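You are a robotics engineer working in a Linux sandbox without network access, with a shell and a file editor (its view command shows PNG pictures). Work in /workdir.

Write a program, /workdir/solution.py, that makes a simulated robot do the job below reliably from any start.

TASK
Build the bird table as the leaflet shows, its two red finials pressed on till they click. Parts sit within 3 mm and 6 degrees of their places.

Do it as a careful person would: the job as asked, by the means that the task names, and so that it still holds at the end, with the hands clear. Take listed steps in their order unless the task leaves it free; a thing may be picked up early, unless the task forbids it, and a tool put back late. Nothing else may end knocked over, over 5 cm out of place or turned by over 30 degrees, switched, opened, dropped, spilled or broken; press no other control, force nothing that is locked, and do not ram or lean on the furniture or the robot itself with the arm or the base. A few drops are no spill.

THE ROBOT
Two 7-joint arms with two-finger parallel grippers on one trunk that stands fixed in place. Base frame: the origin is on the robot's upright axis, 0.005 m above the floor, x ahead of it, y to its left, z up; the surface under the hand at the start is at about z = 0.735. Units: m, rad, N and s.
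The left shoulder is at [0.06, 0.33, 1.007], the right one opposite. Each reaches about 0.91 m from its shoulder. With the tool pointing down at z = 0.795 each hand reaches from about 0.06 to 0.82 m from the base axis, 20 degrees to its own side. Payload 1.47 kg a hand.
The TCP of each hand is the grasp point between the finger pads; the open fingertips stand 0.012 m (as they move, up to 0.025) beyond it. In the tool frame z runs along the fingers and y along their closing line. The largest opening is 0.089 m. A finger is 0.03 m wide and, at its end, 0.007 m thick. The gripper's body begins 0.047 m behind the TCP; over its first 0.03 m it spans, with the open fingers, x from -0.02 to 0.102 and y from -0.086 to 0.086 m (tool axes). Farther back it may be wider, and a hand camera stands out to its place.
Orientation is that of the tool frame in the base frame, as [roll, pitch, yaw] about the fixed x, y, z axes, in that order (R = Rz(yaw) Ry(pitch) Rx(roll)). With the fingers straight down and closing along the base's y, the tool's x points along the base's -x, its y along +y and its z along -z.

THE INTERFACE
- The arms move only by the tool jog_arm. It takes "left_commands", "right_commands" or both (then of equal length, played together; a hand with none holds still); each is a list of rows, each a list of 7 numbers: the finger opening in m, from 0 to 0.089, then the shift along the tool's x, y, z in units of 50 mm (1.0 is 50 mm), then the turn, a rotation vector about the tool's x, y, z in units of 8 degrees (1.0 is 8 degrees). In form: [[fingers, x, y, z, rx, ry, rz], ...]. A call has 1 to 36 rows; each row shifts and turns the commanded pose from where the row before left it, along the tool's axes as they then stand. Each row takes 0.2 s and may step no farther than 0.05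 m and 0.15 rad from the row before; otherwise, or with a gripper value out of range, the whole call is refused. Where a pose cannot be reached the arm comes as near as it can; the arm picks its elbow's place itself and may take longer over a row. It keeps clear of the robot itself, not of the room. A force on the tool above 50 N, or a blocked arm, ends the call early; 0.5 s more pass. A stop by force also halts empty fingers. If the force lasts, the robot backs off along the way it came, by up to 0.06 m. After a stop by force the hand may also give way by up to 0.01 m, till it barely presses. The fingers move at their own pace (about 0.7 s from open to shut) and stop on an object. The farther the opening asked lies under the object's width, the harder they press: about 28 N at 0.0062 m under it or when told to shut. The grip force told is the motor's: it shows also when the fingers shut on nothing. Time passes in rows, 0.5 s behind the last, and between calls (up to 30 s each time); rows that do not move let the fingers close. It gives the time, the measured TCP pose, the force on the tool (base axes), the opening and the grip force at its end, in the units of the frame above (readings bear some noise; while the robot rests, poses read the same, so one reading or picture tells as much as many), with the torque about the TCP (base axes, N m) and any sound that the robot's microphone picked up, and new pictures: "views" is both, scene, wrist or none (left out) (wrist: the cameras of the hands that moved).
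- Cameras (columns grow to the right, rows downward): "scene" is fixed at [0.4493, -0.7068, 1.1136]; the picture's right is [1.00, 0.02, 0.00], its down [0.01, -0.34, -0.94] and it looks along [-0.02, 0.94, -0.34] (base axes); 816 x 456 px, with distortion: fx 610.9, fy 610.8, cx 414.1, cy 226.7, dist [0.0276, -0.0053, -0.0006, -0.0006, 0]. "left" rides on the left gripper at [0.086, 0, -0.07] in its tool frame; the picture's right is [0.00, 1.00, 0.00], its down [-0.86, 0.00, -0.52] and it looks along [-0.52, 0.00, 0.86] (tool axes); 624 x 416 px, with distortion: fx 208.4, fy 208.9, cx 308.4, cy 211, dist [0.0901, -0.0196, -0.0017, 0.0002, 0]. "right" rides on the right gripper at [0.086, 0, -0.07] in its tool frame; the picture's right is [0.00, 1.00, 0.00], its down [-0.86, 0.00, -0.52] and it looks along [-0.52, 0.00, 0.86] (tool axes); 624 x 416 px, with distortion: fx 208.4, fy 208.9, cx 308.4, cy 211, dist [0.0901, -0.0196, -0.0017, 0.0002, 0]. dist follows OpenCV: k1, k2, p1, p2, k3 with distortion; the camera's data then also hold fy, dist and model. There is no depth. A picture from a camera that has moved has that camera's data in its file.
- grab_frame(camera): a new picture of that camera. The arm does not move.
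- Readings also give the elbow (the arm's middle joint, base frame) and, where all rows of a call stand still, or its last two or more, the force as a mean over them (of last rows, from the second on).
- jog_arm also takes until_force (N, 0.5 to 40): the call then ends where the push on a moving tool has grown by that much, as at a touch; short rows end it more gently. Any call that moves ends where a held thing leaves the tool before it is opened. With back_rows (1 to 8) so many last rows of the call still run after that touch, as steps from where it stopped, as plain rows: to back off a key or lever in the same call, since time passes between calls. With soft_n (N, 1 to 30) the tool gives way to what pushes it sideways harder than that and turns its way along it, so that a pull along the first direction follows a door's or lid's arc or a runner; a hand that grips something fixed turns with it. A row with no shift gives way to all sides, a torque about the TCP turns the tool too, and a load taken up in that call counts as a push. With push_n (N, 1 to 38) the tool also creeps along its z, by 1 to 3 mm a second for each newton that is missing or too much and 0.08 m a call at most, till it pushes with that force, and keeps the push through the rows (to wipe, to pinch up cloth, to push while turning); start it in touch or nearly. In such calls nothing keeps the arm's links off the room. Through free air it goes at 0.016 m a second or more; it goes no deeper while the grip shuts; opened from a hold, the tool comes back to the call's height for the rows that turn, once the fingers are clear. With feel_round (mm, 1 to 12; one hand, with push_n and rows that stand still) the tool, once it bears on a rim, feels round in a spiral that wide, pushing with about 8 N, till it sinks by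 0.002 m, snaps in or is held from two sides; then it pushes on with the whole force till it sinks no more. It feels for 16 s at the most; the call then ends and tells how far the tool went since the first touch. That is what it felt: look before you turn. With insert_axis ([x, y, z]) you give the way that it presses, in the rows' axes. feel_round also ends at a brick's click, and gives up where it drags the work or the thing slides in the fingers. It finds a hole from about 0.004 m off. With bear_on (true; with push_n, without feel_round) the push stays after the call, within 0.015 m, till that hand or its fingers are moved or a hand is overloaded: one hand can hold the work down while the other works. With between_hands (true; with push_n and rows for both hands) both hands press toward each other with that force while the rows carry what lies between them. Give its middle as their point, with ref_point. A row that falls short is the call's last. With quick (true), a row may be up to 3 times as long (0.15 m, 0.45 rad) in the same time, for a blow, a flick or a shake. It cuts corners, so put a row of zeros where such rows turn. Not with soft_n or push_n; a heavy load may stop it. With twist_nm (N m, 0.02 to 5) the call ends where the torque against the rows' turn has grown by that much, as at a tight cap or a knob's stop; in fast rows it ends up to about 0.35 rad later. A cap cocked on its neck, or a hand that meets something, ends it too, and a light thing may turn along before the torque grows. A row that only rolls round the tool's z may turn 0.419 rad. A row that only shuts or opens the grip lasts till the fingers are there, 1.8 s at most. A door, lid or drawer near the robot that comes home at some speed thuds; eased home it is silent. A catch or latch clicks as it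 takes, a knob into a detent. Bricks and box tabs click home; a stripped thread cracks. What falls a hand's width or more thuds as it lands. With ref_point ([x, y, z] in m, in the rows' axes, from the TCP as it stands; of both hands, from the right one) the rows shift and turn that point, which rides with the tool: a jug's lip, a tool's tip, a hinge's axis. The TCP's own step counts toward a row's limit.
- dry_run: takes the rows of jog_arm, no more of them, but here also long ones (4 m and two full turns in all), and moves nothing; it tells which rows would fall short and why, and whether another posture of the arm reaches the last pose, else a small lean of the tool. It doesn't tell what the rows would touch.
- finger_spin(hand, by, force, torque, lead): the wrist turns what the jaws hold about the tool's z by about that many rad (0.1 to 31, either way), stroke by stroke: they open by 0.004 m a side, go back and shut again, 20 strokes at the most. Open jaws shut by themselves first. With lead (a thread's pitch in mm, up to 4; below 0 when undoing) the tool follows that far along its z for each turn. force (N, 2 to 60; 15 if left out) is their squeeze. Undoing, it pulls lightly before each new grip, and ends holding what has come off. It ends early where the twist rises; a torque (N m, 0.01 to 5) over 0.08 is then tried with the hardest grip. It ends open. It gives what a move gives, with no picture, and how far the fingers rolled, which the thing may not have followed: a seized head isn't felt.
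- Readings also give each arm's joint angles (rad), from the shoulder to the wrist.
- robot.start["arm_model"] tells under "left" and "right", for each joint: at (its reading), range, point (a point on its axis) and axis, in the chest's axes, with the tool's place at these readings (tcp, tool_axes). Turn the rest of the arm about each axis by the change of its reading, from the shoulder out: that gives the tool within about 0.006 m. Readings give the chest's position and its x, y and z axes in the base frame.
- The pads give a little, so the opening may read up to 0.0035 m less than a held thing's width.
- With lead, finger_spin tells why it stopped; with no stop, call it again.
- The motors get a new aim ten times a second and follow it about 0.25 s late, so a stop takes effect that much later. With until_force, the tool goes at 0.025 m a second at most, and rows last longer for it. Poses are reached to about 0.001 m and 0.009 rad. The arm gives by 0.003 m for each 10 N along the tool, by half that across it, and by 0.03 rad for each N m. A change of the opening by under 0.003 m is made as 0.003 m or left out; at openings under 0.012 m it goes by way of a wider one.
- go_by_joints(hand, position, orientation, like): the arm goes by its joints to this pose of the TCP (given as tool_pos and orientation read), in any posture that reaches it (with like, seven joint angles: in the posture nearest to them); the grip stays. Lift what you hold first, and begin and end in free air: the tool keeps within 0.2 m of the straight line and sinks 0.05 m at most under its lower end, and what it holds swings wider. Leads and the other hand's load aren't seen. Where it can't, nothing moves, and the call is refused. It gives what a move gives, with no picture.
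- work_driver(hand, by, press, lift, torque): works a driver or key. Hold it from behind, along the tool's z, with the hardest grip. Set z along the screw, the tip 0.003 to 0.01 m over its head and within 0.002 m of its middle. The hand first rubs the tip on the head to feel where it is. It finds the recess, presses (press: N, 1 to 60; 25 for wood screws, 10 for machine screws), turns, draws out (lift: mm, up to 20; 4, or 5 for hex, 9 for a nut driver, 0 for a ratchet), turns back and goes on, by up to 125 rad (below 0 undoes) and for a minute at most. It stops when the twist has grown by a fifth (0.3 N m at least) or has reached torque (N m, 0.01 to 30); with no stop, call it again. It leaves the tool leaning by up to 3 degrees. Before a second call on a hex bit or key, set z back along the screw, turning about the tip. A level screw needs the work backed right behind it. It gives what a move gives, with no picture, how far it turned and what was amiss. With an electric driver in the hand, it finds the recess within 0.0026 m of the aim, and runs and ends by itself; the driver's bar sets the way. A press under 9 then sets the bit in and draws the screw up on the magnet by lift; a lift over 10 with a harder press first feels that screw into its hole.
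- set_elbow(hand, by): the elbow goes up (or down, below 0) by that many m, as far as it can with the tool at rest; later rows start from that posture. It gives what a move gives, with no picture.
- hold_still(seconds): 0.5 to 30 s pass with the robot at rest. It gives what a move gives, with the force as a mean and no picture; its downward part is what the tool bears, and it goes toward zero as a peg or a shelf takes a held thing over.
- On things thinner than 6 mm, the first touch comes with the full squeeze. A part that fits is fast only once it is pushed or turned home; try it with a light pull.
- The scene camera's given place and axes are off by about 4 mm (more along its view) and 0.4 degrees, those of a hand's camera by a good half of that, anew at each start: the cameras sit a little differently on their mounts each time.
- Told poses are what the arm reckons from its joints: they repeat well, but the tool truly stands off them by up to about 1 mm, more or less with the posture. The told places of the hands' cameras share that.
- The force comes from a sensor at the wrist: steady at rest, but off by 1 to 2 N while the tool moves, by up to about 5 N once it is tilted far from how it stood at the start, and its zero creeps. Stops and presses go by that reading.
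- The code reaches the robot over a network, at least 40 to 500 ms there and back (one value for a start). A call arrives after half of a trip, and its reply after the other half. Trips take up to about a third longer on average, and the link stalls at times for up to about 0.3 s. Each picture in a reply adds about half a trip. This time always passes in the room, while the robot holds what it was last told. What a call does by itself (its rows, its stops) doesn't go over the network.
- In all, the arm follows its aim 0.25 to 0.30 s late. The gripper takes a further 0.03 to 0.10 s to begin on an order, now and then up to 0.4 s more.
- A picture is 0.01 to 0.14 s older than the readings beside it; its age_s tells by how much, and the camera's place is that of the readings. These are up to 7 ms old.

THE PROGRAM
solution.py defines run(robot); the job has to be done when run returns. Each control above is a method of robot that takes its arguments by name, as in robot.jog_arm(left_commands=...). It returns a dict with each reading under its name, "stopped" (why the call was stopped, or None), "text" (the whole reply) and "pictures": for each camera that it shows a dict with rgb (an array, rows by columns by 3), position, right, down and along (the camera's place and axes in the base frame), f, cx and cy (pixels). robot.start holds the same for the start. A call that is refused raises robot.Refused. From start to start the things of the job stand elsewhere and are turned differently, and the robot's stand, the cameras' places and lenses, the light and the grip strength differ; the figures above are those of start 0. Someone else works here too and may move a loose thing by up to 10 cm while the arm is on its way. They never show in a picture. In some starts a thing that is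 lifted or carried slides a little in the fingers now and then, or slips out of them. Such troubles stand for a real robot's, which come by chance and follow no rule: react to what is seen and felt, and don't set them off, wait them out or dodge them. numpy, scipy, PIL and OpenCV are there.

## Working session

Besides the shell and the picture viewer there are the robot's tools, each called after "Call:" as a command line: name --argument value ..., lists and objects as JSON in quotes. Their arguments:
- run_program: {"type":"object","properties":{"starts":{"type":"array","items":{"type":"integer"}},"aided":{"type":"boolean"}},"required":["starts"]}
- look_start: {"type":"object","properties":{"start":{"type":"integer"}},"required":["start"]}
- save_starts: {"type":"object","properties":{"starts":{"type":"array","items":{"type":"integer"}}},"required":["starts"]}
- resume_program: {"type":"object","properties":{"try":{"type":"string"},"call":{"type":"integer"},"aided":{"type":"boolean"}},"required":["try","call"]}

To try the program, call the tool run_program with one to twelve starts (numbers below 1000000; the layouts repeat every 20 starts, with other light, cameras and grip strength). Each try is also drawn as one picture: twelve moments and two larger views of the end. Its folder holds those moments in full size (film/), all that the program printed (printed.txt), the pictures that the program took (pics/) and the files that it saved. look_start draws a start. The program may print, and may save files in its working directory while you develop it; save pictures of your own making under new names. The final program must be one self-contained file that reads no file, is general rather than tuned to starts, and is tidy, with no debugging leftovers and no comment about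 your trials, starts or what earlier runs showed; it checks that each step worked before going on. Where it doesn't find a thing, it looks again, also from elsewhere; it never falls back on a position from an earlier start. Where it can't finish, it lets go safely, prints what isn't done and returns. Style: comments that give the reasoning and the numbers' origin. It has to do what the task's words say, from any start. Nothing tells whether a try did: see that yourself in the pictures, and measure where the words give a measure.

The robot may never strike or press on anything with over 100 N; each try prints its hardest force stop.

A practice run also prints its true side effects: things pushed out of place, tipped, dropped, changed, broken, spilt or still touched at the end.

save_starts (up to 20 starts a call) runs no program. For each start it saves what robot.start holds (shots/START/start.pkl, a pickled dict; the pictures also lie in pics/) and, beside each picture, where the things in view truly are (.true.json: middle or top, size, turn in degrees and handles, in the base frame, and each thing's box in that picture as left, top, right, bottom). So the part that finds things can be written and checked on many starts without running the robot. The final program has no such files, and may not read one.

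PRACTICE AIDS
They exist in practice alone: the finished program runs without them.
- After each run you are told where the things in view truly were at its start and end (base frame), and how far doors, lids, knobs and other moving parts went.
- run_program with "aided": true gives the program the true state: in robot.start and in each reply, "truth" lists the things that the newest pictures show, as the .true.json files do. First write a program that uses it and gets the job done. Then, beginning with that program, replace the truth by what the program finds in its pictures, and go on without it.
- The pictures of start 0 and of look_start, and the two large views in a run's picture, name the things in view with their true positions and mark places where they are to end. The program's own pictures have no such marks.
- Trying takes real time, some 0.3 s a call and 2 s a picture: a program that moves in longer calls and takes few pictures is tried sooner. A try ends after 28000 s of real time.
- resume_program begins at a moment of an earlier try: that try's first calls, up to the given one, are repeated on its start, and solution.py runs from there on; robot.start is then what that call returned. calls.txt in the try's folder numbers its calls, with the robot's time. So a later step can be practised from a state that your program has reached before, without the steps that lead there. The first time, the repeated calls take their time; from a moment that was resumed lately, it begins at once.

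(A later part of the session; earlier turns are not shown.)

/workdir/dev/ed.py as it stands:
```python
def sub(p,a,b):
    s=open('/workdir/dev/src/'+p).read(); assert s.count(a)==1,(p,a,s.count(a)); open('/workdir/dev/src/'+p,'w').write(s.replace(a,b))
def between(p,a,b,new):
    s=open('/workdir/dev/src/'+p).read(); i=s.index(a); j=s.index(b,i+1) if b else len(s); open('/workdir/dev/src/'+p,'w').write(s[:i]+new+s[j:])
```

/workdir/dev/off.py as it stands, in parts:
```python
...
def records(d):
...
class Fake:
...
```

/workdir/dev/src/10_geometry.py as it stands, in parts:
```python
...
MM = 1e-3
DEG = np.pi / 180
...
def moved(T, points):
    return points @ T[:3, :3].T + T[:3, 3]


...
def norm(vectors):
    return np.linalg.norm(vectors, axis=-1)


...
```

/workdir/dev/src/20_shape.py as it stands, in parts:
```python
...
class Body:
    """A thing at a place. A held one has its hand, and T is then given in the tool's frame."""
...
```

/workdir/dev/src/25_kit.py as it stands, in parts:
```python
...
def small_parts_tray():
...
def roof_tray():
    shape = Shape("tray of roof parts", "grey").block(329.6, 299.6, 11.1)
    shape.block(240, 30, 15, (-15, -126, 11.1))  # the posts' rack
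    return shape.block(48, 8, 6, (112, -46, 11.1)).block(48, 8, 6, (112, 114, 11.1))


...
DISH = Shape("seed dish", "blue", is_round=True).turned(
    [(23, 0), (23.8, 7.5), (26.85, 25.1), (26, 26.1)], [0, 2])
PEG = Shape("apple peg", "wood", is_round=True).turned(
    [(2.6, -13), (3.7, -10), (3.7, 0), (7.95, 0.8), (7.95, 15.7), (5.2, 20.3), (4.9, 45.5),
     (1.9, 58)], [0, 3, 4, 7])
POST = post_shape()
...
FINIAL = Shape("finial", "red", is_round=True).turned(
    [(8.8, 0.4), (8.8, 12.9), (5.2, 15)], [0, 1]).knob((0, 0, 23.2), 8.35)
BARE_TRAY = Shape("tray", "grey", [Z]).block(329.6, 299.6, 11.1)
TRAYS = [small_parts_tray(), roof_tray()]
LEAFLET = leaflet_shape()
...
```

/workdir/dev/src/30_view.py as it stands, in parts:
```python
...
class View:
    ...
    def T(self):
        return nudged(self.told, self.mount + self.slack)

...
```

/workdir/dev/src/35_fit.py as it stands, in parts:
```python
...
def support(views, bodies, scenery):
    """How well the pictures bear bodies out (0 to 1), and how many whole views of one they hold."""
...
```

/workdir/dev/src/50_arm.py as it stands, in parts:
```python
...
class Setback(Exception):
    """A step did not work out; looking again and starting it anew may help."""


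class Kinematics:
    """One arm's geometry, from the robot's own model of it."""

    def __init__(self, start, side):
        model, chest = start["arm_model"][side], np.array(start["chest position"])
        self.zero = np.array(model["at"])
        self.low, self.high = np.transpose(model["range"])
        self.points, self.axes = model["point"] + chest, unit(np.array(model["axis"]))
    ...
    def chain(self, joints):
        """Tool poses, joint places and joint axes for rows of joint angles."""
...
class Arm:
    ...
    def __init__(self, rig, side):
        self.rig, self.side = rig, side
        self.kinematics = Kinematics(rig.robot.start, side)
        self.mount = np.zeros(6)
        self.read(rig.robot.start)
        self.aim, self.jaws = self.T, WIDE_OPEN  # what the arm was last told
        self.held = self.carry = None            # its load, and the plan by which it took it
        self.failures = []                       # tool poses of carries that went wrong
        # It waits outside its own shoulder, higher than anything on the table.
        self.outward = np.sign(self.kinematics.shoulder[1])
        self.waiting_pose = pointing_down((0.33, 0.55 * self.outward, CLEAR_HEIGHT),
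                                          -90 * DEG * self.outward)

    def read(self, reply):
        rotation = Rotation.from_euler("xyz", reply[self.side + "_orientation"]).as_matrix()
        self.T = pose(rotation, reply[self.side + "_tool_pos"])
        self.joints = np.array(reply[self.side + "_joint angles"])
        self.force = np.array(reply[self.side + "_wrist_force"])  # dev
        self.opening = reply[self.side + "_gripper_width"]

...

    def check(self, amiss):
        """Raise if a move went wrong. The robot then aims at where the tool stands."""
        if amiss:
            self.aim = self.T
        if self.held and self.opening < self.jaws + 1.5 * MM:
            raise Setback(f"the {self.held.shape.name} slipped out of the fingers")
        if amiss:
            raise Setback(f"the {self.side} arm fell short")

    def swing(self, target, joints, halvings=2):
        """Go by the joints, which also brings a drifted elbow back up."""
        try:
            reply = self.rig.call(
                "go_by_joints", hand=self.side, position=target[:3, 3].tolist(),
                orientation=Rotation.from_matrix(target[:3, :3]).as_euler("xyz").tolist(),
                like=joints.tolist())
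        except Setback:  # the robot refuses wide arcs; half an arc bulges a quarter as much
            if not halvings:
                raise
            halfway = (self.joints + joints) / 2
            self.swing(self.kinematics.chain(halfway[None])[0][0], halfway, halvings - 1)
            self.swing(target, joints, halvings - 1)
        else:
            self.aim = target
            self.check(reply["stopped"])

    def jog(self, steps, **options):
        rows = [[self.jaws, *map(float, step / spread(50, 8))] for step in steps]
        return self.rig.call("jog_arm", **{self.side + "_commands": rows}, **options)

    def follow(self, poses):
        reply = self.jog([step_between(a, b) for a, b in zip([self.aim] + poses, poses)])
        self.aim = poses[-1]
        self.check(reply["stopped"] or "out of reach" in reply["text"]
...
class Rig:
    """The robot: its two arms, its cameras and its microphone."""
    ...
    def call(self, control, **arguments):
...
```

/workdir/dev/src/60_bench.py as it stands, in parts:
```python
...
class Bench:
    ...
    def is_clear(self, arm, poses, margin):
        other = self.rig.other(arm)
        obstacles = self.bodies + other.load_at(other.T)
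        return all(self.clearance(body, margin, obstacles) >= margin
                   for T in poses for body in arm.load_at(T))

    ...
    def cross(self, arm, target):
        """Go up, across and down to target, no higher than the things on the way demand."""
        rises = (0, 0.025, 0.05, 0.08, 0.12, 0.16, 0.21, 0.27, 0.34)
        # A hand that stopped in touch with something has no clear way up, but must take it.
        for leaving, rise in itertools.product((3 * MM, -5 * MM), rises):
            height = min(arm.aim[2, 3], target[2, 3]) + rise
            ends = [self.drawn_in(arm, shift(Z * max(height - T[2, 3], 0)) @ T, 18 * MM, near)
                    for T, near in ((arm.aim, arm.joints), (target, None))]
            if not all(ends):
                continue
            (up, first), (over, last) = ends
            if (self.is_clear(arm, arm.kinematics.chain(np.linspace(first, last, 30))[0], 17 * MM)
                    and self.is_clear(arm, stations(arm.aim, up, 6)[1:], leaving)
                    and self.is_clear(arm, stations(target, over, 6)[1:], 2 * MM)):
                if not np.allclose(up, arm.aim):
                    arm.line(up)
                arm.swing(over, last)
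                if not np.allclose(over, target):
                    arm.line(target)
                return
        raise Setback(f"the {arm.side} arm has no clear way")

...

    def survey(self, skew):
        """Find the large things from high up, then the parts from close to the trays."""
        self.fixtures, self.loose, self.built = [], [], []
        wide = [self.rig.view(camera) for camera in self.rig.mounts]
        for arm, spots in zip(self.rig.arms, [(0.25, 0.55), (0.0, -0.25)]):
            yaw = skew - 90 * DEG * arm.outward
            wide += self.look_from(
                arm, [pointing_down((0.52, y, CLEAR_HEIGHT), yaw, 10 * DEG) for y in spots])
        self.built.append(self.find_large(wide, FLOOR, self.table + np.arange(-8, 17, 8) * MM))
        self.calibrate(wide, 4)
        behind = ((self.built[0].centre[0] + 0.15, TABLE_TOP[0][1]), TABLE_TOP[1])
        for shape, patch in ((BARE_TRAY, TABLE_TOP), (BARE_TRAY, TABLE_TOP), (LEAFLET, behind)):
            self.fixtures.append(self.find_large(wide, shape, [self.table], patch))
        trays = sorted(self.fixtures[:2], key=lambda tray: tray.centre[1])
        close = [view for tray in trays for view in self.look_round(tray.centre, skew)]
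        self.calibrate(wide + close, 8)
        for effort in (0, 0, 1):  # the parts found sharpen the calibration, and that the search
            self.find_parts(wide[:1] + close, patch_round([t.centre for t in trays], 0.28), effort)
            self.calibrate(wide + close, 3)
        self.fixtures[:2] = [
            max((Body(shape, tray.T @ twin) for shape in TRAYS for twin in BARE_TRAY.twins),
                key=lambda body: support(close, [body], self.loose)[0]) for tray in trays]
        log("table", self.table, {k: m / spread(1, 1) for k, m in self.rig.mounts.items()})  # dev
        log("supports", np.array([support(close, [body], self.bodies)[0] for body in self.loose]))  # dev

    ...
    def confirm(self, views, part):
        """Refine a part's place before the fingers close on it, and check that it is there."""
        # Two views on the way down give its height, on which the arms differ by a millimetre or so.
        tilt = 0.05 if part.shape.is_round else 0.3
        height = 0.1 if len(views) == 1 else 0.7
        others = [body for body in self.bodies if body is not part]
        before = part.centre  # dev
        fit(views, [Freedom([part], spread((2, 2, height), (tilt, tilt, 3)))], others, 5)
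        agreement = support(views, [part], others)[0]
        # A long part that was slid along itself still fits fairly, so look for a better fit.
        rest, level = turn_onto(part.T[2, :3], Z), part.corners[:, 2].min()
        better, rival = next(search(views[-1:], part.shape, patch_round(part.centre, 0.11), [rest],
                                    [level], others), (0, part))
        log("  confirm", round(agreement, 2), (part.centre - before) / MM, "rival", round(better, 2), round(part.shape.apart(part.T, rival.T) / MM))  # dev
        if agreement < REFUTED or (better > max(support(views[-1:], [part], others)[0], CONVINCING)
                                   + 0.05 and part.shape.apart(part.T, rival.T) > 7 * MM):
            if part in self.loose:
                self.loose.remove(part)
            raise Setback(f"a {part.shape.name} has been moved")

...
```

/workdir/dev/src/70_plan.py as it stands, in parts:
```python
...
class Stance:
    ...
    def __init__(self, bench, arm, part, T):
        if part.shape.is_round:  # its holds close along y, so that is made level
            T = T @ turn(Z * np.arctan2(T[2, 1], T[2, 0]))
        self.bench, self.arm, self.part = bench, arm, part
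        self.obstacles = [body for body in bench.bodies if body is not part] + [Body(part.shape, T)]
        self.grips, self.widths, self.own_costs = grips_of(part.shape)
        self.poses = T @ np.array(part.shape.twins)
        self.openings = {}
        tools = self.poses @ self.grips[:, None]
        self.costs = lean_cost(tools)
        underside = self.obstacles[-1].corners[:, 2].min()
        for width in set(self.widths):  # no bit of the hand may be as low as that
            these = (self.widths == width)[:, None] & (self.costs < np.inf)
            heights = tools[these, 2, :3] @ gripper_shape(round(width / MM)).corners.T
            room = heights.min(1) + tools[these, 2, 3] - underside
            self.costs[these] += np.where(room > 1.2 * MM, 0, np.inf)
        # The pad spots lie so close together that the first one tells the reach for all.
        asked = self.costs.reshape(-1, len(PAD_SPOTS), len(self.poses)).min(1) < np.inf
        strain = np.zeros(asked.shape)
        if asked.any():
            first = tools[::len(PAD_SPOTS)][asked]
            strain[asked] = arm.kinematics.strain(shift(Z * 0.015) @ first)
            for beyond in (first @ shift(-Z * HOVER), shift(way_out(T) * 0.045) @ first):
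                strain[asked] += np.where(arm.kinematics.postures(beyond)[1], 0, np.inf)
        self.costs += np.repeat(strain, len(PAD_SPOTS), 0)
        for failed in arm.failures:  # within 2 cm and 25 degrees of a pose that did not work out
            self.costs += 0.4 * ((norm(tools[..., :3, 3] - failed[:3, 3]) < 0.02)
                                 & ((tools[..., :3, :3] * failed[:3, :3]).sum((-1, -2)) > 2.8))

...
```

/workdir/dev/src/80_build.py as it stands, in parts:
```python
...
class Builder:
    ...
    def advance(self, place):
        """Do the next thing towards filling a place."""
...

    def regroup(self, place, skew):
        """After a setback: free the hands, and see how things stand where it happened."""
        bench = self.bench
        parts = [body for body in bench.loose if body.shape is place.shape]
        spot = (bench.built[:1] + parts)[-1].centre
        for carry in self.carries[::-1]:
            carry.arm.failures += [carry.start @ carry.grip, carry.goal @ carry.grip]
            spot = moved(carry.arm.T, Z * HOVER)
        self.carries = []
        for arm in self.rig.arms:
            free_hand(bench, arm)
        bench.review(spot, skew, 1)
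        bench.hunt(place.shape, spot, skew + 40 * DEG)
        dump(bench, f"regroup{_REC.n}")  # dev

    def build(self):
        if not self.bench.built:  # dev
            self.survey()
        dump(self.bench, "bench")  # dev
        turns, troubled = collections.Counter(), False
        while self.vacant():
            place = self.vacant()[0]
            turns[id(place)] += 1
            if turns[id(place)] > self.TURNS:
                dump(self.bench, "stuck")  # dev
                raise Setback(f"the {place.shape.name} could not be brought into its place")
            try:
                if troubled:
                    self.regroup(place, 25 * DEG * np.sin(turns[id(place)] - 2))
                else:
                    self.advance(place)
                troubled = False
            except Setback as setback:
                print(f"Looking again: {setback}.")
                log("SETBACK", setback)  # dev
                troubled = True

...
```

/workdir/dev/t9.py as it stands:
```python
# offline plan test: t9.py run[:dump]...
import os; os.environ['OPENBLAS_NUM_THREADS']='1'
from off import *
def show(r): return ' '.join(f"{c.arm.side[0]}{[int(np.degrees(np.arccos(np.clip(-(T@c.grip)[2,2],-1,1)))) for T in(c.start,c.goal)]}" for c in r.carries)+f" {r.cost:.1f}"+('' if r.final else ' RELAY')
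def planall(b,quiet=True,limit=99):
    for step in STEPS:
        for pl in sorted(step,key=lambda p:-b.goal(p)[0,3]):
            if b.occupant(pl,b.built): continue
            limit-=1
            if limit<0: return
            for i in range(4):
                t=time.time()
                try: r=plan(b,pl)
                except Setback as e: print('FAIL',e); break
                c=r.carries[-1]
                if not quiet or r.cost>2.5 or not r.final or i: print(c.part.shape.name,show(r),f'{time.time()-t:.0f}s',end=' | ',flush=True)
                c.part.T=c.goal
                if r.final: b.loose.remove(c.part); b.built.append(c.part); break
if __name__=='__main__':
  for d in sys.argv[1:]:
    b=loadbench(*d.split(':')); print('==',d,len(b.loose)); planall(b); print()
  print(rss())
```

```bash
cd /workdir/dev && cat lg.sh ev.sh txt.py ed.py; cat t17.py; grep -h -c REFUSED ../runs/017_*/log.txt; grep -h REFUSED ../runs/01[27]_*/log.txt | cut -c1-250 | head -20; grep -n "STOPPED\|SETBACK\|HEARD" ../runs/017_start76/log.txt | cut -c1-220
```

```text
#!/bin/bash
# lg.sh run from to
awk -F'[][]' -v a=$2 -v b=$3 '$2>=a && $2<=b' /workdir/runs/$1/log.txt | tr -s ' ' | sed 's/\[ /[/g; s/ \]/]/g' | cut -c1-170
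#!/bin/bash
# ev.sh run : only the notable events
grep -E "PLAN|SLID|SETBACK|TAPS|REFUSED|STOPPED|HEARD|Error|touched|wall [0-9]|DROPPED|UPRIGHT|GAVE|FLOOR" /workdir/runs/$1/log.txt | tr -s ' ' | sed "s/\[ /[/g; s/ \]/]/g; s/\.0\([],]\)/\1/g; s/[',]//g" | cut -c1-${2:-130}
from off import *
R=records(sys.argv[1])
for i in map(int,sys.argv[2:]):
    n,k,o=R[i]; print(i,n,{a:(b if 'commands' not in a else (len(b),np.sum(b,0)[1:]*[50,50,50,8,8,8])) for a,b in k.items()})
    print(o if isinstance(o,str) else o['text'][:700]); print(' stopped:',None if isinstance(o,str) else o['stopped'])
def sub(p,a,b):
    s=open('/workdir/dev/src/'+p).read(); assert s.count(a)==1,(p,a,s.count(a)); open('/workdir/dev/src/'+p,'w').write(s.replace(a,b))
def between(p,a,b,new):
    s=open('/workdir/dev/src/'+p).read(); i=s.index(a); j=s.index(b,i+1) if b else len(s); open('/workdir/dev/src/'+p,'w').write(s[:i]+new+s[j:])
from t9 import *
d,n,name=sys.argv[1],int(sys.argv[2]),sys.argv[3]
R=records(d); b=loadbench(d,name); side=R[n][1]['hand']; arm=b.rig.arms[side=='right']
m=n-1
while 'left_tool_pos' not in R[m][2]: m-=1
arm.read(R[m][2]); q0=arm.joints; q1=np.array(R[n][2][side+'_joint angles']); print(q0,q1,np.array(R[n][1]['like']))
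T,P,A=arm.kinematics.chain(np.linspace(q0,q1,21))
for t,p in zip(T,P): print((t[:3,3]/MM).round(),t[:3,2].round(2),round(b.clearance(arm.load_at(t)[0],0.2,b.built)/MM),'wrist',(p[5]/MM).round(),'elbow',(p[3]/MM).round())
print((moved(inverse(T[0]),P[0])/MM).round())
0
0
0
0
0
0
1
1
[497] REFUSED go_by_joints it found no way there; nothing moved
[514] REFUSED go_by_joints it found no way there; nothing moved
[531] REFUSED go_by_joints it found no way there; nothing moved
[548] REFUSED go_by_joints it found no way there; nothing moved
[473] REFUSED go_by_joints it found no way there; nothing moved
[532] REFUSED go_by_joints it found no way there; nothing moved
212:[324] STOPPED stopped in row 4 (left hand): the held thing left the tool; the commanded pose is now the measured one
213:[324] SETBACK the wall plate slipped out of the fingers
313:[491] STOPPED stopped in row 1 (left hand): the held thing left the tool; the commanded pose is now the measured one
314:[491] SETBACK the ridge cap slipped out of the fingers
315:[492] STOPPED stopped (left hand): the held thing left the tool; the commanded pose is now the measured one
360:[574] HEARD snap
382:[616] HEARD snap
```

```bash
cd /workdir/dev && python txt.py 017_start76 323 324 325 326 490 491 492 493 2>&1 | cut -c1-420 | grep -v "^right_\|elbow\|joint\|moment\|orientation"; grep -l REFUSED ../runs/01[27]_*/log.txt; cat off.py; cat t9.py
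```

```text
323 jog_arm {'left_commands': (1, array([0., 0., 0., 0., 0., 0.]))}
clock: 666.7
left_tool_pos: [0.5717, -0.0785, 0.7736]
left_wrist_force: [-0.2, 0.3, 0.3]
left_mean force: [-0.11, 0.31, 0.25]
left_gripper_width: 0.018
left_finger_force: 21.8
 stopped: None
324 jog_arm {'left_commands': (4, array([ -0.1 ,  -0.03, -30.  ,   0.  ,   0.  ,   0.  ]))}
clock: 668.5
left_tool_pos: [0.5706, -0.079, 0.8034]
left_wrist_force: [-0.1, 0.2, -0.2]
left_gripper_width: 0.0091
left_finger_force: 0.0
chest p
 stopped: stopped in row 4 (left hand): the held thing left the tool; the commanded pose is now the measured one
325 jog_arm {'left_commands': (2, array([ -0.05,  -0.64, -24.99,   0.  ,   0.  ,   0.  ]))}
clock: 669.9
left_tool_pos: [0.5709, -0.0784, 0.8281]
left_wrist_force: [0.1, 0.1, -0.3]
left_gripper_width: 0.0091
left_finger_force: 0.1
chest 
 stopped: None
clock: 673.1
left_tool_pos: [0.3297, 0.55, 1.0704]
left_wrist_force: [0.1, 0.2, -0.1]
left_gripper_width: 0.0091
left_finger_force: 0.0
chest position: [-0.0001, -0.0002, 1.0069]
chest axes: [[1.0, 0.0001, 0.0],
 stopped: None
490 jog_arm {'left_commands': (3, array([ -0.09,   0.  , -30.  ,   0.  ,   0.  ,   0.  ]))}
clock: 1005.8
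left_tool_pos: [0.6481, 0.6189, 0.8005]
left_wrist_force: [-0.4, 0.3, -0.4]
left_gripper_width: 0.0367
left_finger_force: 27.7
c
 stopped: None
491 jog_arm {'left_commands': (1, array([  1.  ,   1.38, -22.33,   0.  ,   0.  ,   0.  ]))}
clock: 1007.4
left_tool_pos: [0.6487, 0.6193, 0.8235]
left_wrist_force: [-0.3, 0.4, 0.1]
left_gripper_width: 0.0257
left_finger_force: 0.0
c
 stopped: stopped in row 1 (left hand): the held thing left the tool; the commanded pose is now the measured one
clock: 1008.5
left_tool_pos: [0.6469, 0.6209, 0.822]
left_wrist_force: [-1.0, 0.7, -0.6]
left_gripper_width: 0.0283
left_finger_force: 0.0
chest position: [-0.0002, -0.0001, 1.0069]
chest axes: [[1.0, 0.0
 stopped: stopped (left hand): the held thing left the tool; the commanded pose is now the measured one
clock: 1010.6
left_tool_pos: [0.5999, 0.6402, 0.9551]
left_wrist_force: [-0.5, 0.5, -0.1]
left_gripper_width: 0.0283
left_finger_force: 0.1
chest position: [-0.0001, -0.0002, 1.0069]
chest axes: [[1.0, 0.000
 stopped: None
../runs/012_start66/log.txt
../runs/017_start74/log.txt
../runs/017_start76/log.txt
# offline helpers: load sources, replay recordings
import glob,os,pickle,time,sys,json
for _f in sorted(glob.glob('/workdir/dev/src/*.py')): exec(compile(open(_f).read(),_f,'exec'))
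from util import save,sheet,label
np.set_printoptions(precision=2,suppress=True,linewidth=200)
def log(*a): print(*a)
def records(d):
    d=glob.glob('/workdir/runs/'+d)[0]; out=[]
    with open(d+'/rec.pkl','rb') as f:
        while True:
            try: out.append(pickle.load(f))
            except EOFError: break
    files={c:sorted(glob.glob(f'{d}/pics/*_{c}.png'),key=lambda p:int(os.path.basename(p).split('_')[0])) for c in('scene','left','right')}
    for n,k,o in out:
        if isinstance(o,dict):
            for c,p in o['pictures'].items(): p['file']=files[c].pop(0) if files[c] else None
    return out
def withrgb(o):
    o=dict(o); o['pictures']={c:{**p,'rgb':cv2.imread(p['file'])[:,:,::-1].copy()} for c,p in o['pictures'].items()}; return o
class Fake:
    class Refused(Exception): pass
    def __init__(s,recs): s.recs=recs; s.start=withrgb(recs[0][2]); s.n=0
def allviews(d):
    R=records(d); rig=Rig(Fake(R)); V=[]
    for i,(n,k,o) in enumerate(R):
        if not isinstance(o,dict): continue
        for a in rig.arms:
            if a.side+'_tool_pos' in o: a.read(o)
        for c in o['pictures']:
            rig.robot.grab_frame=lambda camera: withrgb(o); v=rig.view(c); v.cam=c; v.n=i; V.append(v)
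    return R,rig,V
def draw(v,bodies,k=2,others=None):
    im=cv2.resize(v.rgb,None,fx=k,fy=k,interpolation=cv2.INTER_CUBIC)
    for b in bodies:
        t=Trace(v,b,bodies if others is None else others,3)
        if not len(t): continue
        e,w=t.match(0,1)
        for p,x in zip(t.pixels,w): cv2.circle(im,tuple(np.round(((p+.5)*k-.5)*16).astype(int).tolist()),12,(0,255,0) if x>0.4 else (255,0,255),-1,cv2.LINE_AA,4)
    return im
def desc(b): return f"{b.shape.name} {b.centre/MM} {Rotation.from_matrix(b.T[:3,:3]).as_euler('xyz',degrees=True)}"
def loadscene(d):
    R,rig,V=allviews('00[67]_start'+str(d))
    B,m,sl=pickle.load(open(f'/workdir/tmp/scene{d}.pkl','rb'))
    for k in m: rig.mounts[k][:]=m[k]
    for v,s in zip(V,sl): v.slack[:]=s
    S={s.name:s for s in globals().values() if isinstance(s,Shape)}; S.setdefault('tray',Shape("tray","grey",[Z]).block(329.6,299.6,11.3))
    return R,rig,V,[Body(S[n],T) for n,T in B]
def loadbench(d,name='bench'):
    R=records(d); rig=Rig(Fake(R)); b=Bench(rig); D=pickle.load(open(glob.glob(f'/workdir/runs/{d}/{name}.pkl')[0],'rb'))
    S={s.name:s for s in list(globals().values())+TRAYS if isinstance(s,Shape)}
    for k in D['mounts']: rig.mounts[k][:]=D['mounts'][k]
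    for k in('fixtures','loose','built'): setattr(b,k,[Body(S[n],T) for n,T in D[k]])
    b.table=D['table']; return b
def runviews(d,name='bench'):
    R,rig,V=allviews(d); b=loadbench(d,name)
    for k in rig.mounts: rig.mounts[k][:]=b.rig.mounts[k]
    return R,b,{v.n:v for v in V if v.n}
def crop(v,b,r=45,k=5,others=(),over=True):
    u,w=np.rint(v.project(moved(b.seen_at(v),b.shape.centre))).astype(int)
    im=draw(v,[b] if over else [],k,list(others)); im=cv2.copyMakeBorder(im,r*k,r*k,r*k,r*k,0)
    return im[max(w,0)*k:(max(w,0)+2*r)*k,max(u,0)*k:(max(u,0)+2*r)*k]
class Replay(Fake):
    def __getattr__(s,name):
        def f(**k):
            s.n+=1; n,kk,o=s.recs[s.n]; assert n==name,(s.n,n,name); return withrgb(o)
        return f
def dump(*a): pass
def viewat(R,b,n):
    rig=b.rig; m=n
    while 'left_tool_pos' not in R[m][2]: m-=1
    for a in rig.arms: a.read(R[m][2])
    rig.robot.grab_frame=lambda camera: withrgb(R[n][2]); v=rig.view(R[n][1]['camera']); v.n=n; return v
# offline plan test: t9.py run[:dump]...
import os; os.environ['OPENBLAS_NUM_THREADS']='1'
from off import *
def show(r): return ' '.join(f"{c.arm.side[0]}{[int(np.degrees(np.arccos(np.clip(-(T@c.grip)[2,2],-1,1)))) for T in(c.start,c.goal)]}" for c in r.carries)+f" {r.cost:.1f}"+('' if r.final else ' RELAY')
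def planall(b,quiet=True,limit=99):
    for step in STEPS:
        for pl in sorted(step,key=lambda p:-b.goal(p)[0,3]):
            if b.occupant(pl,b.built): continue
            limit-=1
            if limit<0: return
            for i in range(4):
                t=time.time()
                try: r=plan(b,pl)
                except Setback as e: print('FAIL',e); break
                c=r.carries[-1]
                if not quiet or r.cost>2.5 or not r.final or i: print(c.part.shape.name,show(r),f'{time.time()-t:.0f}s',end=' | ',flush=True)
                c.part.T=c.goal
                if r.final: b.loose.remove(c.part); b.built.append(c.part); break
if __name__=='__main__':
  for d in sys.argv[1:]:
    b=loadbench(*d.split(':')); print('==',d,len(b.loose)); planall(b); print()
  print(rss())
```

```bash
cd /workdir/dev && cat > t18.py <<'E'
# all swings of runs: bulge, sink, refused?, joint difference from like
from off import *
for d in sys.argv[1:]:
    R=records(d); rig=Rig(Fake(R)); rows=[]
    for i,(n,k,o) in enumerate(R):
        if n=='go_by_joints':
            a=rig.arms[k['hand']=='right']; q0=a.joints; q1=np.array(k['like'])
            P=a.kinematics.chain(np.linspace(q0,q1,21))[0][:,:3,3]; L=np.linspace(P[0],P[-1],21)
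            dq=np.abs(np.array(o[a.side+'_joint angles'])-q1).max() if isinstance(o,dict) else -1
            t=o['clock']-clock if isinstance(o,dict) else 0
            rows.append((i,norm(P-L).max()/MM,(min(P[0,2],P[-1,2])-P[:,2].min())/MM,dq,np.abs(q1-q0).max(),t))
        if isinstance(o,dict):
            for a in rig.arms:
                if a.side+'_tool_pos' in o: a.read(o)
            clock=o.get('clock',0) or clock if i else 0
    rows=np.array(rows); print(d,len(rows)); print(rows[(rows[:,1]>150)|(rows[:,3]<0)|(rows[:,3]>0.1)|(rows[:,2]>30)])
E
python t18.py 017_start76 017_start74 017_start73
```

```text
017_start76 102
[[  5.    38.35   0.     0.23   4.51   6.1 ]
 [ 12.    21.42   0.     0.16   0.61   3.2 ]
 [ 33.   172.22   0.     0.04   1.8    3.2 ]
 [132.    29.82   0.     0.17   1.61   2.9 ]
 [326.   173.     0.     0.01   1.79   3.2 ]
 [327.   126.22   0.     0.15   1.5    2.8 ]
 [333.    18.22   0.98   0.16   1.12   2.9 ]
 [347.   171.67   0.     0.02   1.54   2.9 ]
 [388.     0.37   0.     0.11   1.41   3.3 ]
 [400.    13.15   0.     0.1    0.36   2.3 ]
 [440.    53.09   0.     0.3    0.73   2.8 ]
 [492.     5.22   0.     0.8    0.8    1.1 ]
 [532.    31.35   0.    -1.     3.07   0.  ]
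 [543.   173.06   0.     0.01   1.62   3.1 ]
 [567.     0.75   0.     0.15   4.58   6.8 ]
 [612.     1.11   0.     0.11   4.58   6.3 ]]
017_start74 131
[[ 12.    21.11   0.     0.15   0.61   2.8 ]
 [ 32.   168.45   0.     0.03   1.46   2.7 ]
 [101.   220.54   0.     0.01   1.69   3.7 ]
 [195.   152.04   0.     0.03   2.92   4.2 ]
 [314.   215.98   0.     0.01   1.82   3.9 ]
 [458.    72.74   0.     0.13   2.76   4.  ]
 [473.    11.14   0.    -1.     3.11   0.  ]
 [482.   167.3    0.     0.01   1.67   3.6 ]
 [516.    17.58   1.18   0.27   1.09   2.8 ]
 [520.    17.99   1.19   0.13   1.1    2.6 ]
 [526.     5.46   3.18   0.13   4.19   5.9 ]
 [530.    44.81  35.53   0.07   3.97  13.1 ]
 [532.    19.92   4.86   0.19   0.91   3.1 ]
 [538.    42.93  24.82   0.15   3.2   13.9 ]
 [540.    19.09   3.57   0.14   1.04   3.2 ]
 [550.     5.27   2.83   0.15   4.2    5.9 ]
 [554.    44.29  34.79   0.12   3.93  12.7 ]
 [556.    20.13   4.86   0.16   0.97   2.3 ]
 [562.    43.54  27.56   0.21   3.4   12.5 ]
 [574.     5.41   3.16   0.15   4.2    6.  ]
 [578.    44.3   33.9    0.18   3.86  14.6 ]
 [580.    19.28   3.86   0.11   1.04   2.6 ]]
017_start73 192
[[  5.    17.05   0.     0.14   1.32   2.5 ]
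 [  7.    24.12   0.04   0.17   0.62   2.8 ]
 [ 12.    20.97   0.     0.15   0.6    2.8 ]
 [ 14.    48.68   0.     0.23   0.7   11.4 ]
 [ 18.     5.13   4.23   0.11   4.1    5.9 ]
 [ 33.   156.02   0.     0.05   1.86   3.8 ]
 [ 64.    47.42   0.     0.19   0.97   2.1 ]
 [ 84.    20.78   0.     0.11   0.9    2.1 ]
 [125.    16.37   0.     0.18   4.32   5.8 ]
 [253.    18.07   0.     0.16   1.34   2.4 ]
 [262.    16.05   0.     0.11   0.37   2.2 ]
 [272.     1.7    0.     0.1    1.38   2.9 ]
 [315.    18.17   0.71   0.11   1.13   2.6 ]
 [712.   270.12   0.     0.01   1.7    4.  ]
 [721.   286.77   0.     0.     1.93   3.2 ]
 [745.   175.44   0.     0.01   1.93   3.4 ]
 [784.   181.81   0.     0.     2.9    4.3 ]
 [785.   158.01   0.     0.01   1.44   2.6 ]
 [816.   181.21   0.     0.03   2.85   4.1 ]
 [817.   153.66   0.     0.01   1.18   2.5 ]
 [826.   160.83   0.     0.05   2.15   3.4 ]
 [828.   160.66   0.     0.01   2.12   3.8 ]
 [829.   153.36   0.     0.01   1.4    3.4 ]
 [851.   154.9    0.     0.02   1.57   2.9 ]]
```

```bash
cd /workdir/dev && cat > t19.py <<'E'
from off import *
for d in sys.argv[1:]:
    R=records(d); rig=Rig(Fake(R)); rows=[]
    for i,(n,k,o) in enumerate(R):
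        if n=='go_by_joints':
            a=rig.arms[k['hand']=='right']; q0=a.joints; q1=np.array(k['like'])
            if isinstance(o,dict):
                t=o['clock']-clock; q=np.array(o[a.side+'_joint angles'])
                if t>3.5+np.abs(q1-q0).max()*1.2 and R[i-1][0]!='grab_frame' : print(d,i,R[i-1][0],a.side,round(t,1),q0,q,a.T[:3,3],np.array(k['position']))
        if isinstance(o,dict):
            for a in rig.arms:
                if a.side+'_tool_pos' in o: a.read(o)
            clock=o.get('clock',0) or clock if i else 0
E
python t19.py $(cd ../runs; ls -d 017_* 012_*) 2>&1 | head -30; python txt.py 017_start73 13 14 | grep -v "^right_\|elbow\|moment\|orientation" | cut -c1-300
```

```text
017_start74 512 jog_arm left 8.9 [ 0.42  0.59  0.02  1.1   0.14  1.35 -0.99] [-0.68 -0.45 -0.01  2.17  0.    1.42  0.89] [0.64 0.03 1.02] [0.33 0.55 1.07]
13 grab_frame {'camera': 'right'}
taken
 stopped: None
clock: 31.1
left_tool_pos: [0.3303, 0.5499, 1.0705]
left_wrist_force: [0.2, 0.2, -0.2]
left_gripper_width: 0.0889
left_finger_force: 0.1
left_joint angles: [-0.682, -0.442, 0.0, 2.169, -0.002, 1.415, 0.888]
chest position: [-0.0, 0.0001, 1.007]
chest axes: [[1.0, 0.0, 0.0], [0.
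 stopped: None
```

```bash
cd /workdir/dev && cat > /tmp/e1.py <<'E'
import sys; sys.path.insert(0,'/workdir/dev')
from ed import *
sub('50_arm.py','''    """A step did not work out; looking again and starting it anew may help."""
''','''    """A step did not work out; looking again and starting it anew may help."""

    blame = 3.0  # what is added to the cost of trying it in just the same way


class Mishap(Setback):
    """A setback that may well have come by chance."""

    blame = 0.6
''')
sub('50_arm.py','''        self.failures = []                       # tool poses of carries that went wrong''','''        self.failures = []                       # (tool pose, blame) of what went wrong''')
between('50_arm.py','    def check(self, amiss):','    def jog(self, steps','''    def check(self, amiss):
        """Raise if a move went wrong. The robot then aims at where the tool stands."""
        if amiss:
            self.rig.call("hold_still", seconds=1.5)  # emptied fingers shut, and what fell settles
            self.aim = self.T
        if self.held and self.opening < self.jaws + 1.5 * MM:
            raise Mishap(f"the {self.held.shape.name} slipped out of the fingers")
        if amiss:
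            raise Setback(f"the {self.side} arm fell short")

    def swing(self, target, joints, halvings=2):
        """Go by the joints, which also brings a drifted elbow back up.

        The robot refuses a wide arc or cuts across it, so that is done in halves.
        """
        start, middle, end = self.kinematics.chain(np.linspace(self.joints, joints, 3))[0]
        if not halvings or norm((middle - (start + end) / 2)[:3, 3]) < 0.1:
            try:
                reply = self.rig.call(
                    "go_by_joints", hand=self.side, position=target[:3, 3].tolist(),
                    orientation=Rotation.from_matrix(target[:3, :3]).as_euler("xyz").tolist(),
                    like=joints.tolist())
            except Setback:
                if not halvings:
                    raise
            else:
                self.aim = target
                self.check(reply["stopped"])
                return
        self.swing(middle, (self.joints + joints) / 2, halvings - 1)
        self.swing(target, joints, halvings - 1)

''')
sub('60_bench.py','''            if (self.is_clear(arm, arm.kinematics.chain(np.linspace(first, last, 30))[0], 17 * MM)
''','''            arc = arm.kinematics.chain(np.linspace(first, last, 30))[0]
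            chord = arc.copy()  # the robot only promises to keep near this line
            chord[:, :3, 3] = np.linspace(up[:3, 3], over[:3, 3], len(arc))
            if (self.is_clear(arm, arc, 17 * MM) and self.is_clear(arm, chord, 5 * MM)
''')
sub('60_bench.py','''        self.fixtures[:2] = [
            max((Body(shape, tray.T @ twin) for shape in TRAYS for twin in BARE_TRAY.twins),
                key=lambda body: support(close, [body], self.loose)[0]) for tray in trays]
''','''        self.fixtures[:2] = [self.fit_out(trays, *kind) for kind in TRAYS.items()]
''')
sub('60_bench.py','''    def survey(self, skew):
''','''    def fit_out(self, trays, shape, landmarks):
        """The tray that has these rails and racks, told by the parts along its -y edge."""
        centres = [body.centre for body in self.loose if body.shape in landmarks]
        if not centres:
            raise Setback(f"the {shape.name} is nowhere to be seen")
        poses = [tray.T @ twin for tray in trays for twin in BARE_TRAY.twins]
        return Body(shape, min(poses, key=lambda T: np.median(norm(moved(T, -0.12 * Y) - centres))))

    def survey(self, skew):
''')
sub('25_kit.py','''TRAYS = [small_parts_tray(), roof_tray()]''','''TRAYS = {small_parts_tray(): (PEG, DISH, FINIAL), roof_tray(): (POST,)}  # with their landmarks''')
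sub('60_bench.py','''            raise Setback(f"a {part.shape.name} has been moved")''','''            raise Mishap(f"a {part.shape.name} has been moved")''')
sub('70_plan.py','''        for failed in arm.failures:  # within 2 cm and 25 degrees of a pose that did not work out
            self.costs += 0.4 * ((norm(tools[..., :3, 3] - failed[:3, 3]) < 0.02)
                                 & ((tools[..., :3, :3] * failed[:3, :3]).sum((-1, -2)) > 2.8))''','''        for failed, blame in arm.failures:  # it falls on all within 3 cm and 25 degrees
            self.costs += blame * ((norm(tools[..., :3, 3] - failed[:3, 3]) < 0.03)
                                   & ((tools[..., :3, :3] * failed[:3, :3]).sum((-1, -2)) > 2.8))''')
sub('80_build.py','''    def regroup(self, place, skew):''','''    def regroup(self, place, blame, skew):''')
sub('80_build.py','''            carry.arm.failures += [carry.start @ carry.grip, carry.goal @ carry.grip]''','''            carry.arm.failures += [(T @ carry.grip, blame) for T in (carry.start, carry.goal)]''')
sub('80_build.py','''        turns, troubled = collections.Counter(), False''','''        turns, trouble = collections.Counter(), None''')
sub('80_build.py','''                if troubled:
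                    self.regroup(place, 25 * DEG * np.sin(turns[id(place)] - 2))
                else:
                    self.advance(place)
                troubled = False''','''                if trouble:
                    self.regroup(place, trouble.blame, 25 * DEG * np.sin(turns[id(place)] - 2))
                else:
                    self.advance(place)
                trouble = None''')
sub('80_build.py','''                troubled = True''','''                trouble = setback''')
E
python /tmp/e1.py; sed -i 's/list(globals().values())+TRAYS/list(globals().values())+list(TRAYS)/' off.py rec.py; grep -n "TRAYS" *.py | cut -c1-120; ./lg.sh 017_start76 1 140
```

```text
ex5.py:4:    tr=[t for t in b.fixtures if t.shape is TRAYS[0]][0]
off.py:50:    S={s.name:s for s in list(globals().values())+list(TRAYS) if isinstance(s,Shape)}
rec.py:41:    S={s.name:s for s in list(globals().values())+list(TRAYS) if isinstance(s,Shape)}
t1.py:10:    for sh in TRAYS+[LEAFLET]:
t12.py:10:    tr=[t for t in b.fixtures if t.shape is TRAYS[0]][0]; tr2=[t for t in b.fixtures if t.shape is TRAYS[1]][0
[13] found 0.57 floor [512.05 201.17 745.8] [-1.16 1.6 37.03]
[13] found 0.67 tray [477.09 -113.11 737.82] [-0.1 -0. 177.37]
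[13] found 0.65 tray [502.18 525.04 737.25] [0.11 -0.16 1.02]
[13] found 0.87 leaflet [762.12 133.13 870.28] [0.08 -0.12 -91.65]
[30] found 0 0.7 roof panel [511.87 558.08 753.62] [-0.33 0.24 -88.81]
[30] found 0 0.7 roof panel [389.51 555.62 753.51] [-0.08 0.25 -88.76]
[30] found 0 0.42 ridge cap [666.78 546.97 745.68] [-3.12 -2.79 102.59]
[30] found 0 0.67 ridge beam [622.27 -84.05 769.55] [-1.31 -0.16 87.49]
[30] found 0 0.86 wall plate [573.45 -77.71 751.23] [-0.32 -0.01 87.39]
[30] found 0 0.83 wall plate [523.3 -75.48 751.3] [-0.01 0.02 87.36]
[30] found 0 0.78 gable [425.21 -48.97 764.61] [-0.28 0.07 87.39]
[30] found 0 0.73 gable [475.27 -51.32 764.78] [0.18 0.05 87.38]
[30] found 0 0.63 post [525.27 398.04 809.37] [0.03 -0.02 0.]
[30] found 0 0.65 post [595.66 399.41 809.33] [-0. 0.02 -0.01]
[30] found 0 0.62 post [455.04 396.77 809.65] [-0. -0.05 -0.01]
[30] found 0 0.58 post [385.2 395.55 810.27] [0.01 0.02 0.]
[30] found 0 0.8 long slat [380.49 -36.84 758.07] [0.29 -0.08 87.29]
[30] found 0 0.79 long slat [337.48 -35.05 758.11] [0.54 0.05 87.48]
[30] found 0 0.78 short slat [374.23 -174.09 757.98] [0.43 0.17 87.43]
[30] found 0 0.72 short slat [331.06 -172.01 757.94] [0.96 0.13 87.51]
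[30] found 0 0.7 apple peg [512. -235.35 779.68] [-0. -0. 0.01]
[30] found 0 0.74 seed dish [440.56 -217.25 756.56] [-0. -0. -0.04]
[30] found 0 0.73 finial [542.03 -205.8 752.41] [-122.46 81.13 63.62]
[30] found 0 0.68 finial [584.36 -240.76 752.06] [-115.68 81.67 175.46]
[30] table 0.7326494536676216 {'scene': array([2.54, -1.93, 4.18, -0.18, -0.36, 0.05]), 'left': array([1.26, 1.15, -1.37, 0.11, 0.15, -0.15]), 'right': array([-3.28, -2.8
[30] supports [0.73 0.74 0.46 0.76 0.92 0.91 0.78 0.77 0.75 0.74 0.75 0.76 0.83 0.83 0.81 0.81 0.83 0.78 0.81 0.75]
[30] PLAN short slat True 0.5 ('left', [0, 0], [-0.0, 0.0, 37.0])
[35] confirm 0.85 [-1.19 -0.19 -0.01] rival 0.86 0
[38] confirm 0.86 [0.08 0.01 0.15] rival 0.87 1
[39] gripped 0.0 [0.18 0.27 0.04 0.26 -0.34 0.21] [0.4 0.1 -0.1]
[44] in hand 0.82 [0.09 0.14 0. 0.06 -0.11 0.04] loose 0.82 [-0.22 0.14 -0.03 0.06 0.71 0.03] 
[44] floor [-0.12 -1.16 -0.01 -0.01 -0.01 0.02] 0.86 0.8
[46] in hand 0.84 [0.04 -0.04 0. 0.1 -0.36 -0.1] loose 0.85 [0.01 -0.1 -0.56 0.07 0.77 -0.01] 
[46] floor [0.01 -0.13 0.09 -0.01 0. 0.] 0.91 0.7
[46] mates 1 [0.02 0.07 0. -0.02 -0.02 -0.]
[48] down 3.0 [0.01 -0.59 6.25] [-0.3 0.4 -0.1]
[49] down 6.0 [0.23 -0.63 6.05] [-0.1 0.2 -0.3]
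[51] down 3.0 [-1.32 0.2 6.55] [-0.3 0.1 0.3]
[52] down 6.0 [-0.76 -0.19 6.75] [-0.5 -0.2 0.5]
[52] wiggle
[54] down 3.0 [-1.44 -0.42 6.56] [0.3 0.2 0.1]
[55] down 6.0 [-1.09 -0.13 6.65] [0.5 0. 0.5]
[57] down 3.0 [-0.01 -0.13 5.75] [0.2 -0.1 -0.3]
[58] down 6.0 [-0.2 -0.34 5.56] [0.1 0. -0.1]
[60] down 3.0 [0.16 0.02 -0.15] [-0.2 -0.1 0.6]
[60] TAPS short slat 4 -0.1
[66] floor [0.12 0.14 -0.31 0. 0.01 -0.2] 0.8 1.6
[66] built [[0.8], [1.6]]
[66] SITS short slat [0.74 0.55 0.56 0.63 0.53 0.7 0.67] 1.6 1.3 [0.09 -0.17 -1.14]
[66] PLAN short slat True 0.5 ('left', [1, 0], [-0.0, 0.0, 37.0])
[69] confirm 0.82 [-0.85 0.21 -0.01] rival 0.85 2
[72] confirm 0.84 [-0.06 -0.18 -0.05] rival 0.86 1
[73] gripped 0.0 [0.35 0.33 0.15 0.45 -0.47 0.03] [-0.1 -0.1 -0.3]
[78] in hand 0.6 [-0.19 -0. -0. 0.09 -0.2 -0.05] loose 0.66 [0.03 0.02 -1. 0.08 0.91 -0.05] 
[78] floor [-0.08 0.31 0.3 0.03 -0.02 0.01] 0.84 1.1
[80] in hand 0.77 [-0.06 0.12 -0. 0.1 -0.25 0.05] loose 0.77 [0.12 0.13 -0.78 0.07 0.8 0.05] 
[80] floor [0.01 -0.38 0.11 0.01 -0. 0.] 0.88 0.8
[80] mates 1 [-0.05 0.05 0.08 -0. -0.04 0.02]
[82] down 3.0 [0.17 -0.07 5.51] [-0.2 0. -0.1]
[83] down 6.0 [0.11 -0.15 5.21] [-0.9 0.5 0.2]
[85] down 3.0 [0.37 -0.14 5.72] [-0.3 0.7 0.2]
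[86] down 6.0 [0.37 -0.19 5.72] [-0.7 0.5 0.2]
[86] wiggle
[88] down 3.0 [0.91 -0.03 -0.39] [-0.2 0.1 0.2]
[88] TAPS short slat 2 -0.4
[94] floor [0.49 -0.74 -0.14 0.01 -0.02 0.6] 0.82 3.3
[94] built [[0.8, 0.8], [1.8, 1.5]]
[94] SITS short slat [0.8 0.47 0.67 0.67 0.8 0.74 0.74] 1.6 0.9 [-0.19 0.45 -0.61]
[94] PLAN long slat True 0.5 ('left', [0, 0], [-0.0, 0.0, 37.0])
[97] confirm 0.87 [-0.67 -1.02 -0.01] rival 0.88 1
[100] confirm 0.85 [-0.01 0.19 -0.1] rival 0.81 0
[101] gripped 0.0 [-0.08 0.42 0.11 0.23 -0.02 -0.12] [-0.1 0.2 -0.2]
[106] in hand 0.81 [-0.06 -0.49 0. -0.19 0.16 -0.18] loose 0.82 [-0.3 -0.49 0.54 -0.2 -0.05 -0.2] 
[106] floor [-0.17 0.2 -0.09 0.01 0. -0.03] 0.83 1.7
[108] in hand 0.58 [-0.09 0.09 -0. 0. -0.07 0.05] loose 0.59 [-0.06 0.17 -0.11 0.12 -0.09 0.13] 
[108] floor [0.24 -0.3 0.04 0.01 0.02 -0.01] 0.83 1.6
[108] mates 1 [-0.02 0.23 -0.13 0.02 0.06 0.05]
[110] down 3.0 [0.28 0.07 7.09] [-0.1 0.3 0.]
[111] down 6.0 [0.36 0.01 6.99] [-0.4 0.1 0.2]
[113] down 3.0 [-0.61 0.44 7.39] [-0.2 0.6 0.3]
[114] down 6.0 [-0.53 0.3 7.19] [-0.2 0.7 0.6]
[114] wiggle
[116] down 3.0 [0.09 0.04 -0.21] [0.1 0.3 0.2]
[116] TAPS long slat 2 -0.2
[122] floor [0.35 -0.15 -0.14 0.02 0. 0.33] 0.77 4.2
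[122] built [[0.8, 0.8, 0.8], [1.7, 1.6, 0.9]]
[122] SITS long slat [0.82 0.5 0.7 0.7 0.6 0.82 0.82] 1.6 0.4 [0.22 0.06 -0.16]
[122] PLAN long slat True 0.5 ('left', [0, 0], [-0.0, 0.0, 37.0])
[125] confirm 0.87 [-0.61 -0.32 -0.01] rival 0.87 1
[128] confirm 0.83 [-0.16 -0.05 -0.26] rival 0.84 1
[129] gripped 0.0 [-0.03 0.25 -0.24 0.13 -0.46 0.23] [0. 0.1 -0.1]
[134] in hand 0.57 [0.01 -0.1 -0. 0.02 0.07 -0.2] loose 0.58 [0.1 -0.2 -0.19 0.03 0.21 -0.09] 
[134] floor [-0.04 0.05 0.24 -0.03 -0.01 -0.07] 0.8 2.1
[136] in hand 0.66 [-0.06 -0.16 -0. 0.02 0.01 0.18] loose 0.66 [0.15 -0.06 -0.58 0.01 0.26 0.06] 
[136] floor [0.14 -0.07 0.13 -0.02 -0.01 -0.01] 0.78 2.0
[136] mates 1 [-0.3 0.07 -0.04 -0.04 -0.07 0.09]
[138] down 3.0 [-0.01 -0.38 -0.72] [-0.1 0. 0.4]
[138] TAPS long slat 1 -0.7
```

```bash
cd /workdir/runs && grep -B3 "touched on" 01[27]_*/log.txt | grep "PLAN\|touched" | tr -s ' ' | cut -c1-170 | head -40; grep -h "rival" 017_*/log.txt | tr -s ' ' | awk '$NF>7' | head -30
```

```text
012_start66/log.txt-[290] PLAN wall plate left True 0.9 [2, 0] [-0. 0. 30.5]
012_start66/log.txt:[295] touched on the way down [-0.15 0.39 9.55 0.05 0.11 0.18] [0.3 0.2 0.4]
[125] confirm 0.02 [ 2.7 -0.67 -0. ] rival 0.73 78
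[114] confirm 0.7 [-0.59 -1.89 0.48] rival 0.61 39
[159] confirm 0.01 [ 1.13 -0.39 -0. ] rival 0.66 92
[91] confirm 0.72 [-2.04 -0.35 0.44] rival 0.5 9
[205] confirm 0.75 [ 1.49 -2.5 0.87] rival 0.62 45
[59] confirm 0.89 [-0.17 0.22 0.86] rival 0.47 13
[184] confirm 0.79 [-0.17 -0.01 0.01] rival 0.15 53
[187] confirm 0.78 [0.59 0.46 1.16] rival 0.35 47
[111] confirm 0.87 [-0.09 0.18 -0.9 ] rival 0.57 30
[155] confirm 0.77 [-0.92 2.64 0.01] rival 0.24 26
[158] confirm 0.75 [-0.61 -0.32 1.33] rival 0.38 47
[511] confirm 0.74 [0.66 0.29 2.51] rival 0.75 41
[565] confirm 0.72 [0.51 0.32 0.03] rival 0.77 49
[663] confirm 0.79 [ 0.25 0.03 -0.14] rival 0.83 47
[746] confirm 0.78 [1.04 1.7 0.04] rival 0.79 54
[827] confirm 0.01 [ 2.02 -0.32 0. ] rival 0.8 98
[292] confirm 0.91 [-0.45 0.49 -0.01] rival 0.25 184
[295] confirm 0.88 [-0.07 -0.04 0.11] rival 0.39 178
[148] confirm 0.75 [-1.19 -0.04 0.01] rival 0.27 118
[151] confirm 0.8 [ 0.14 -0.23 0.83] rival 0.18 111
[374] confirm 0.81 [-0.23 -0.42 0.55] rival 0.37 8
[485] confirm 0.37 [ 1.22 -1.16 -0.03] rival 0.38 9
```

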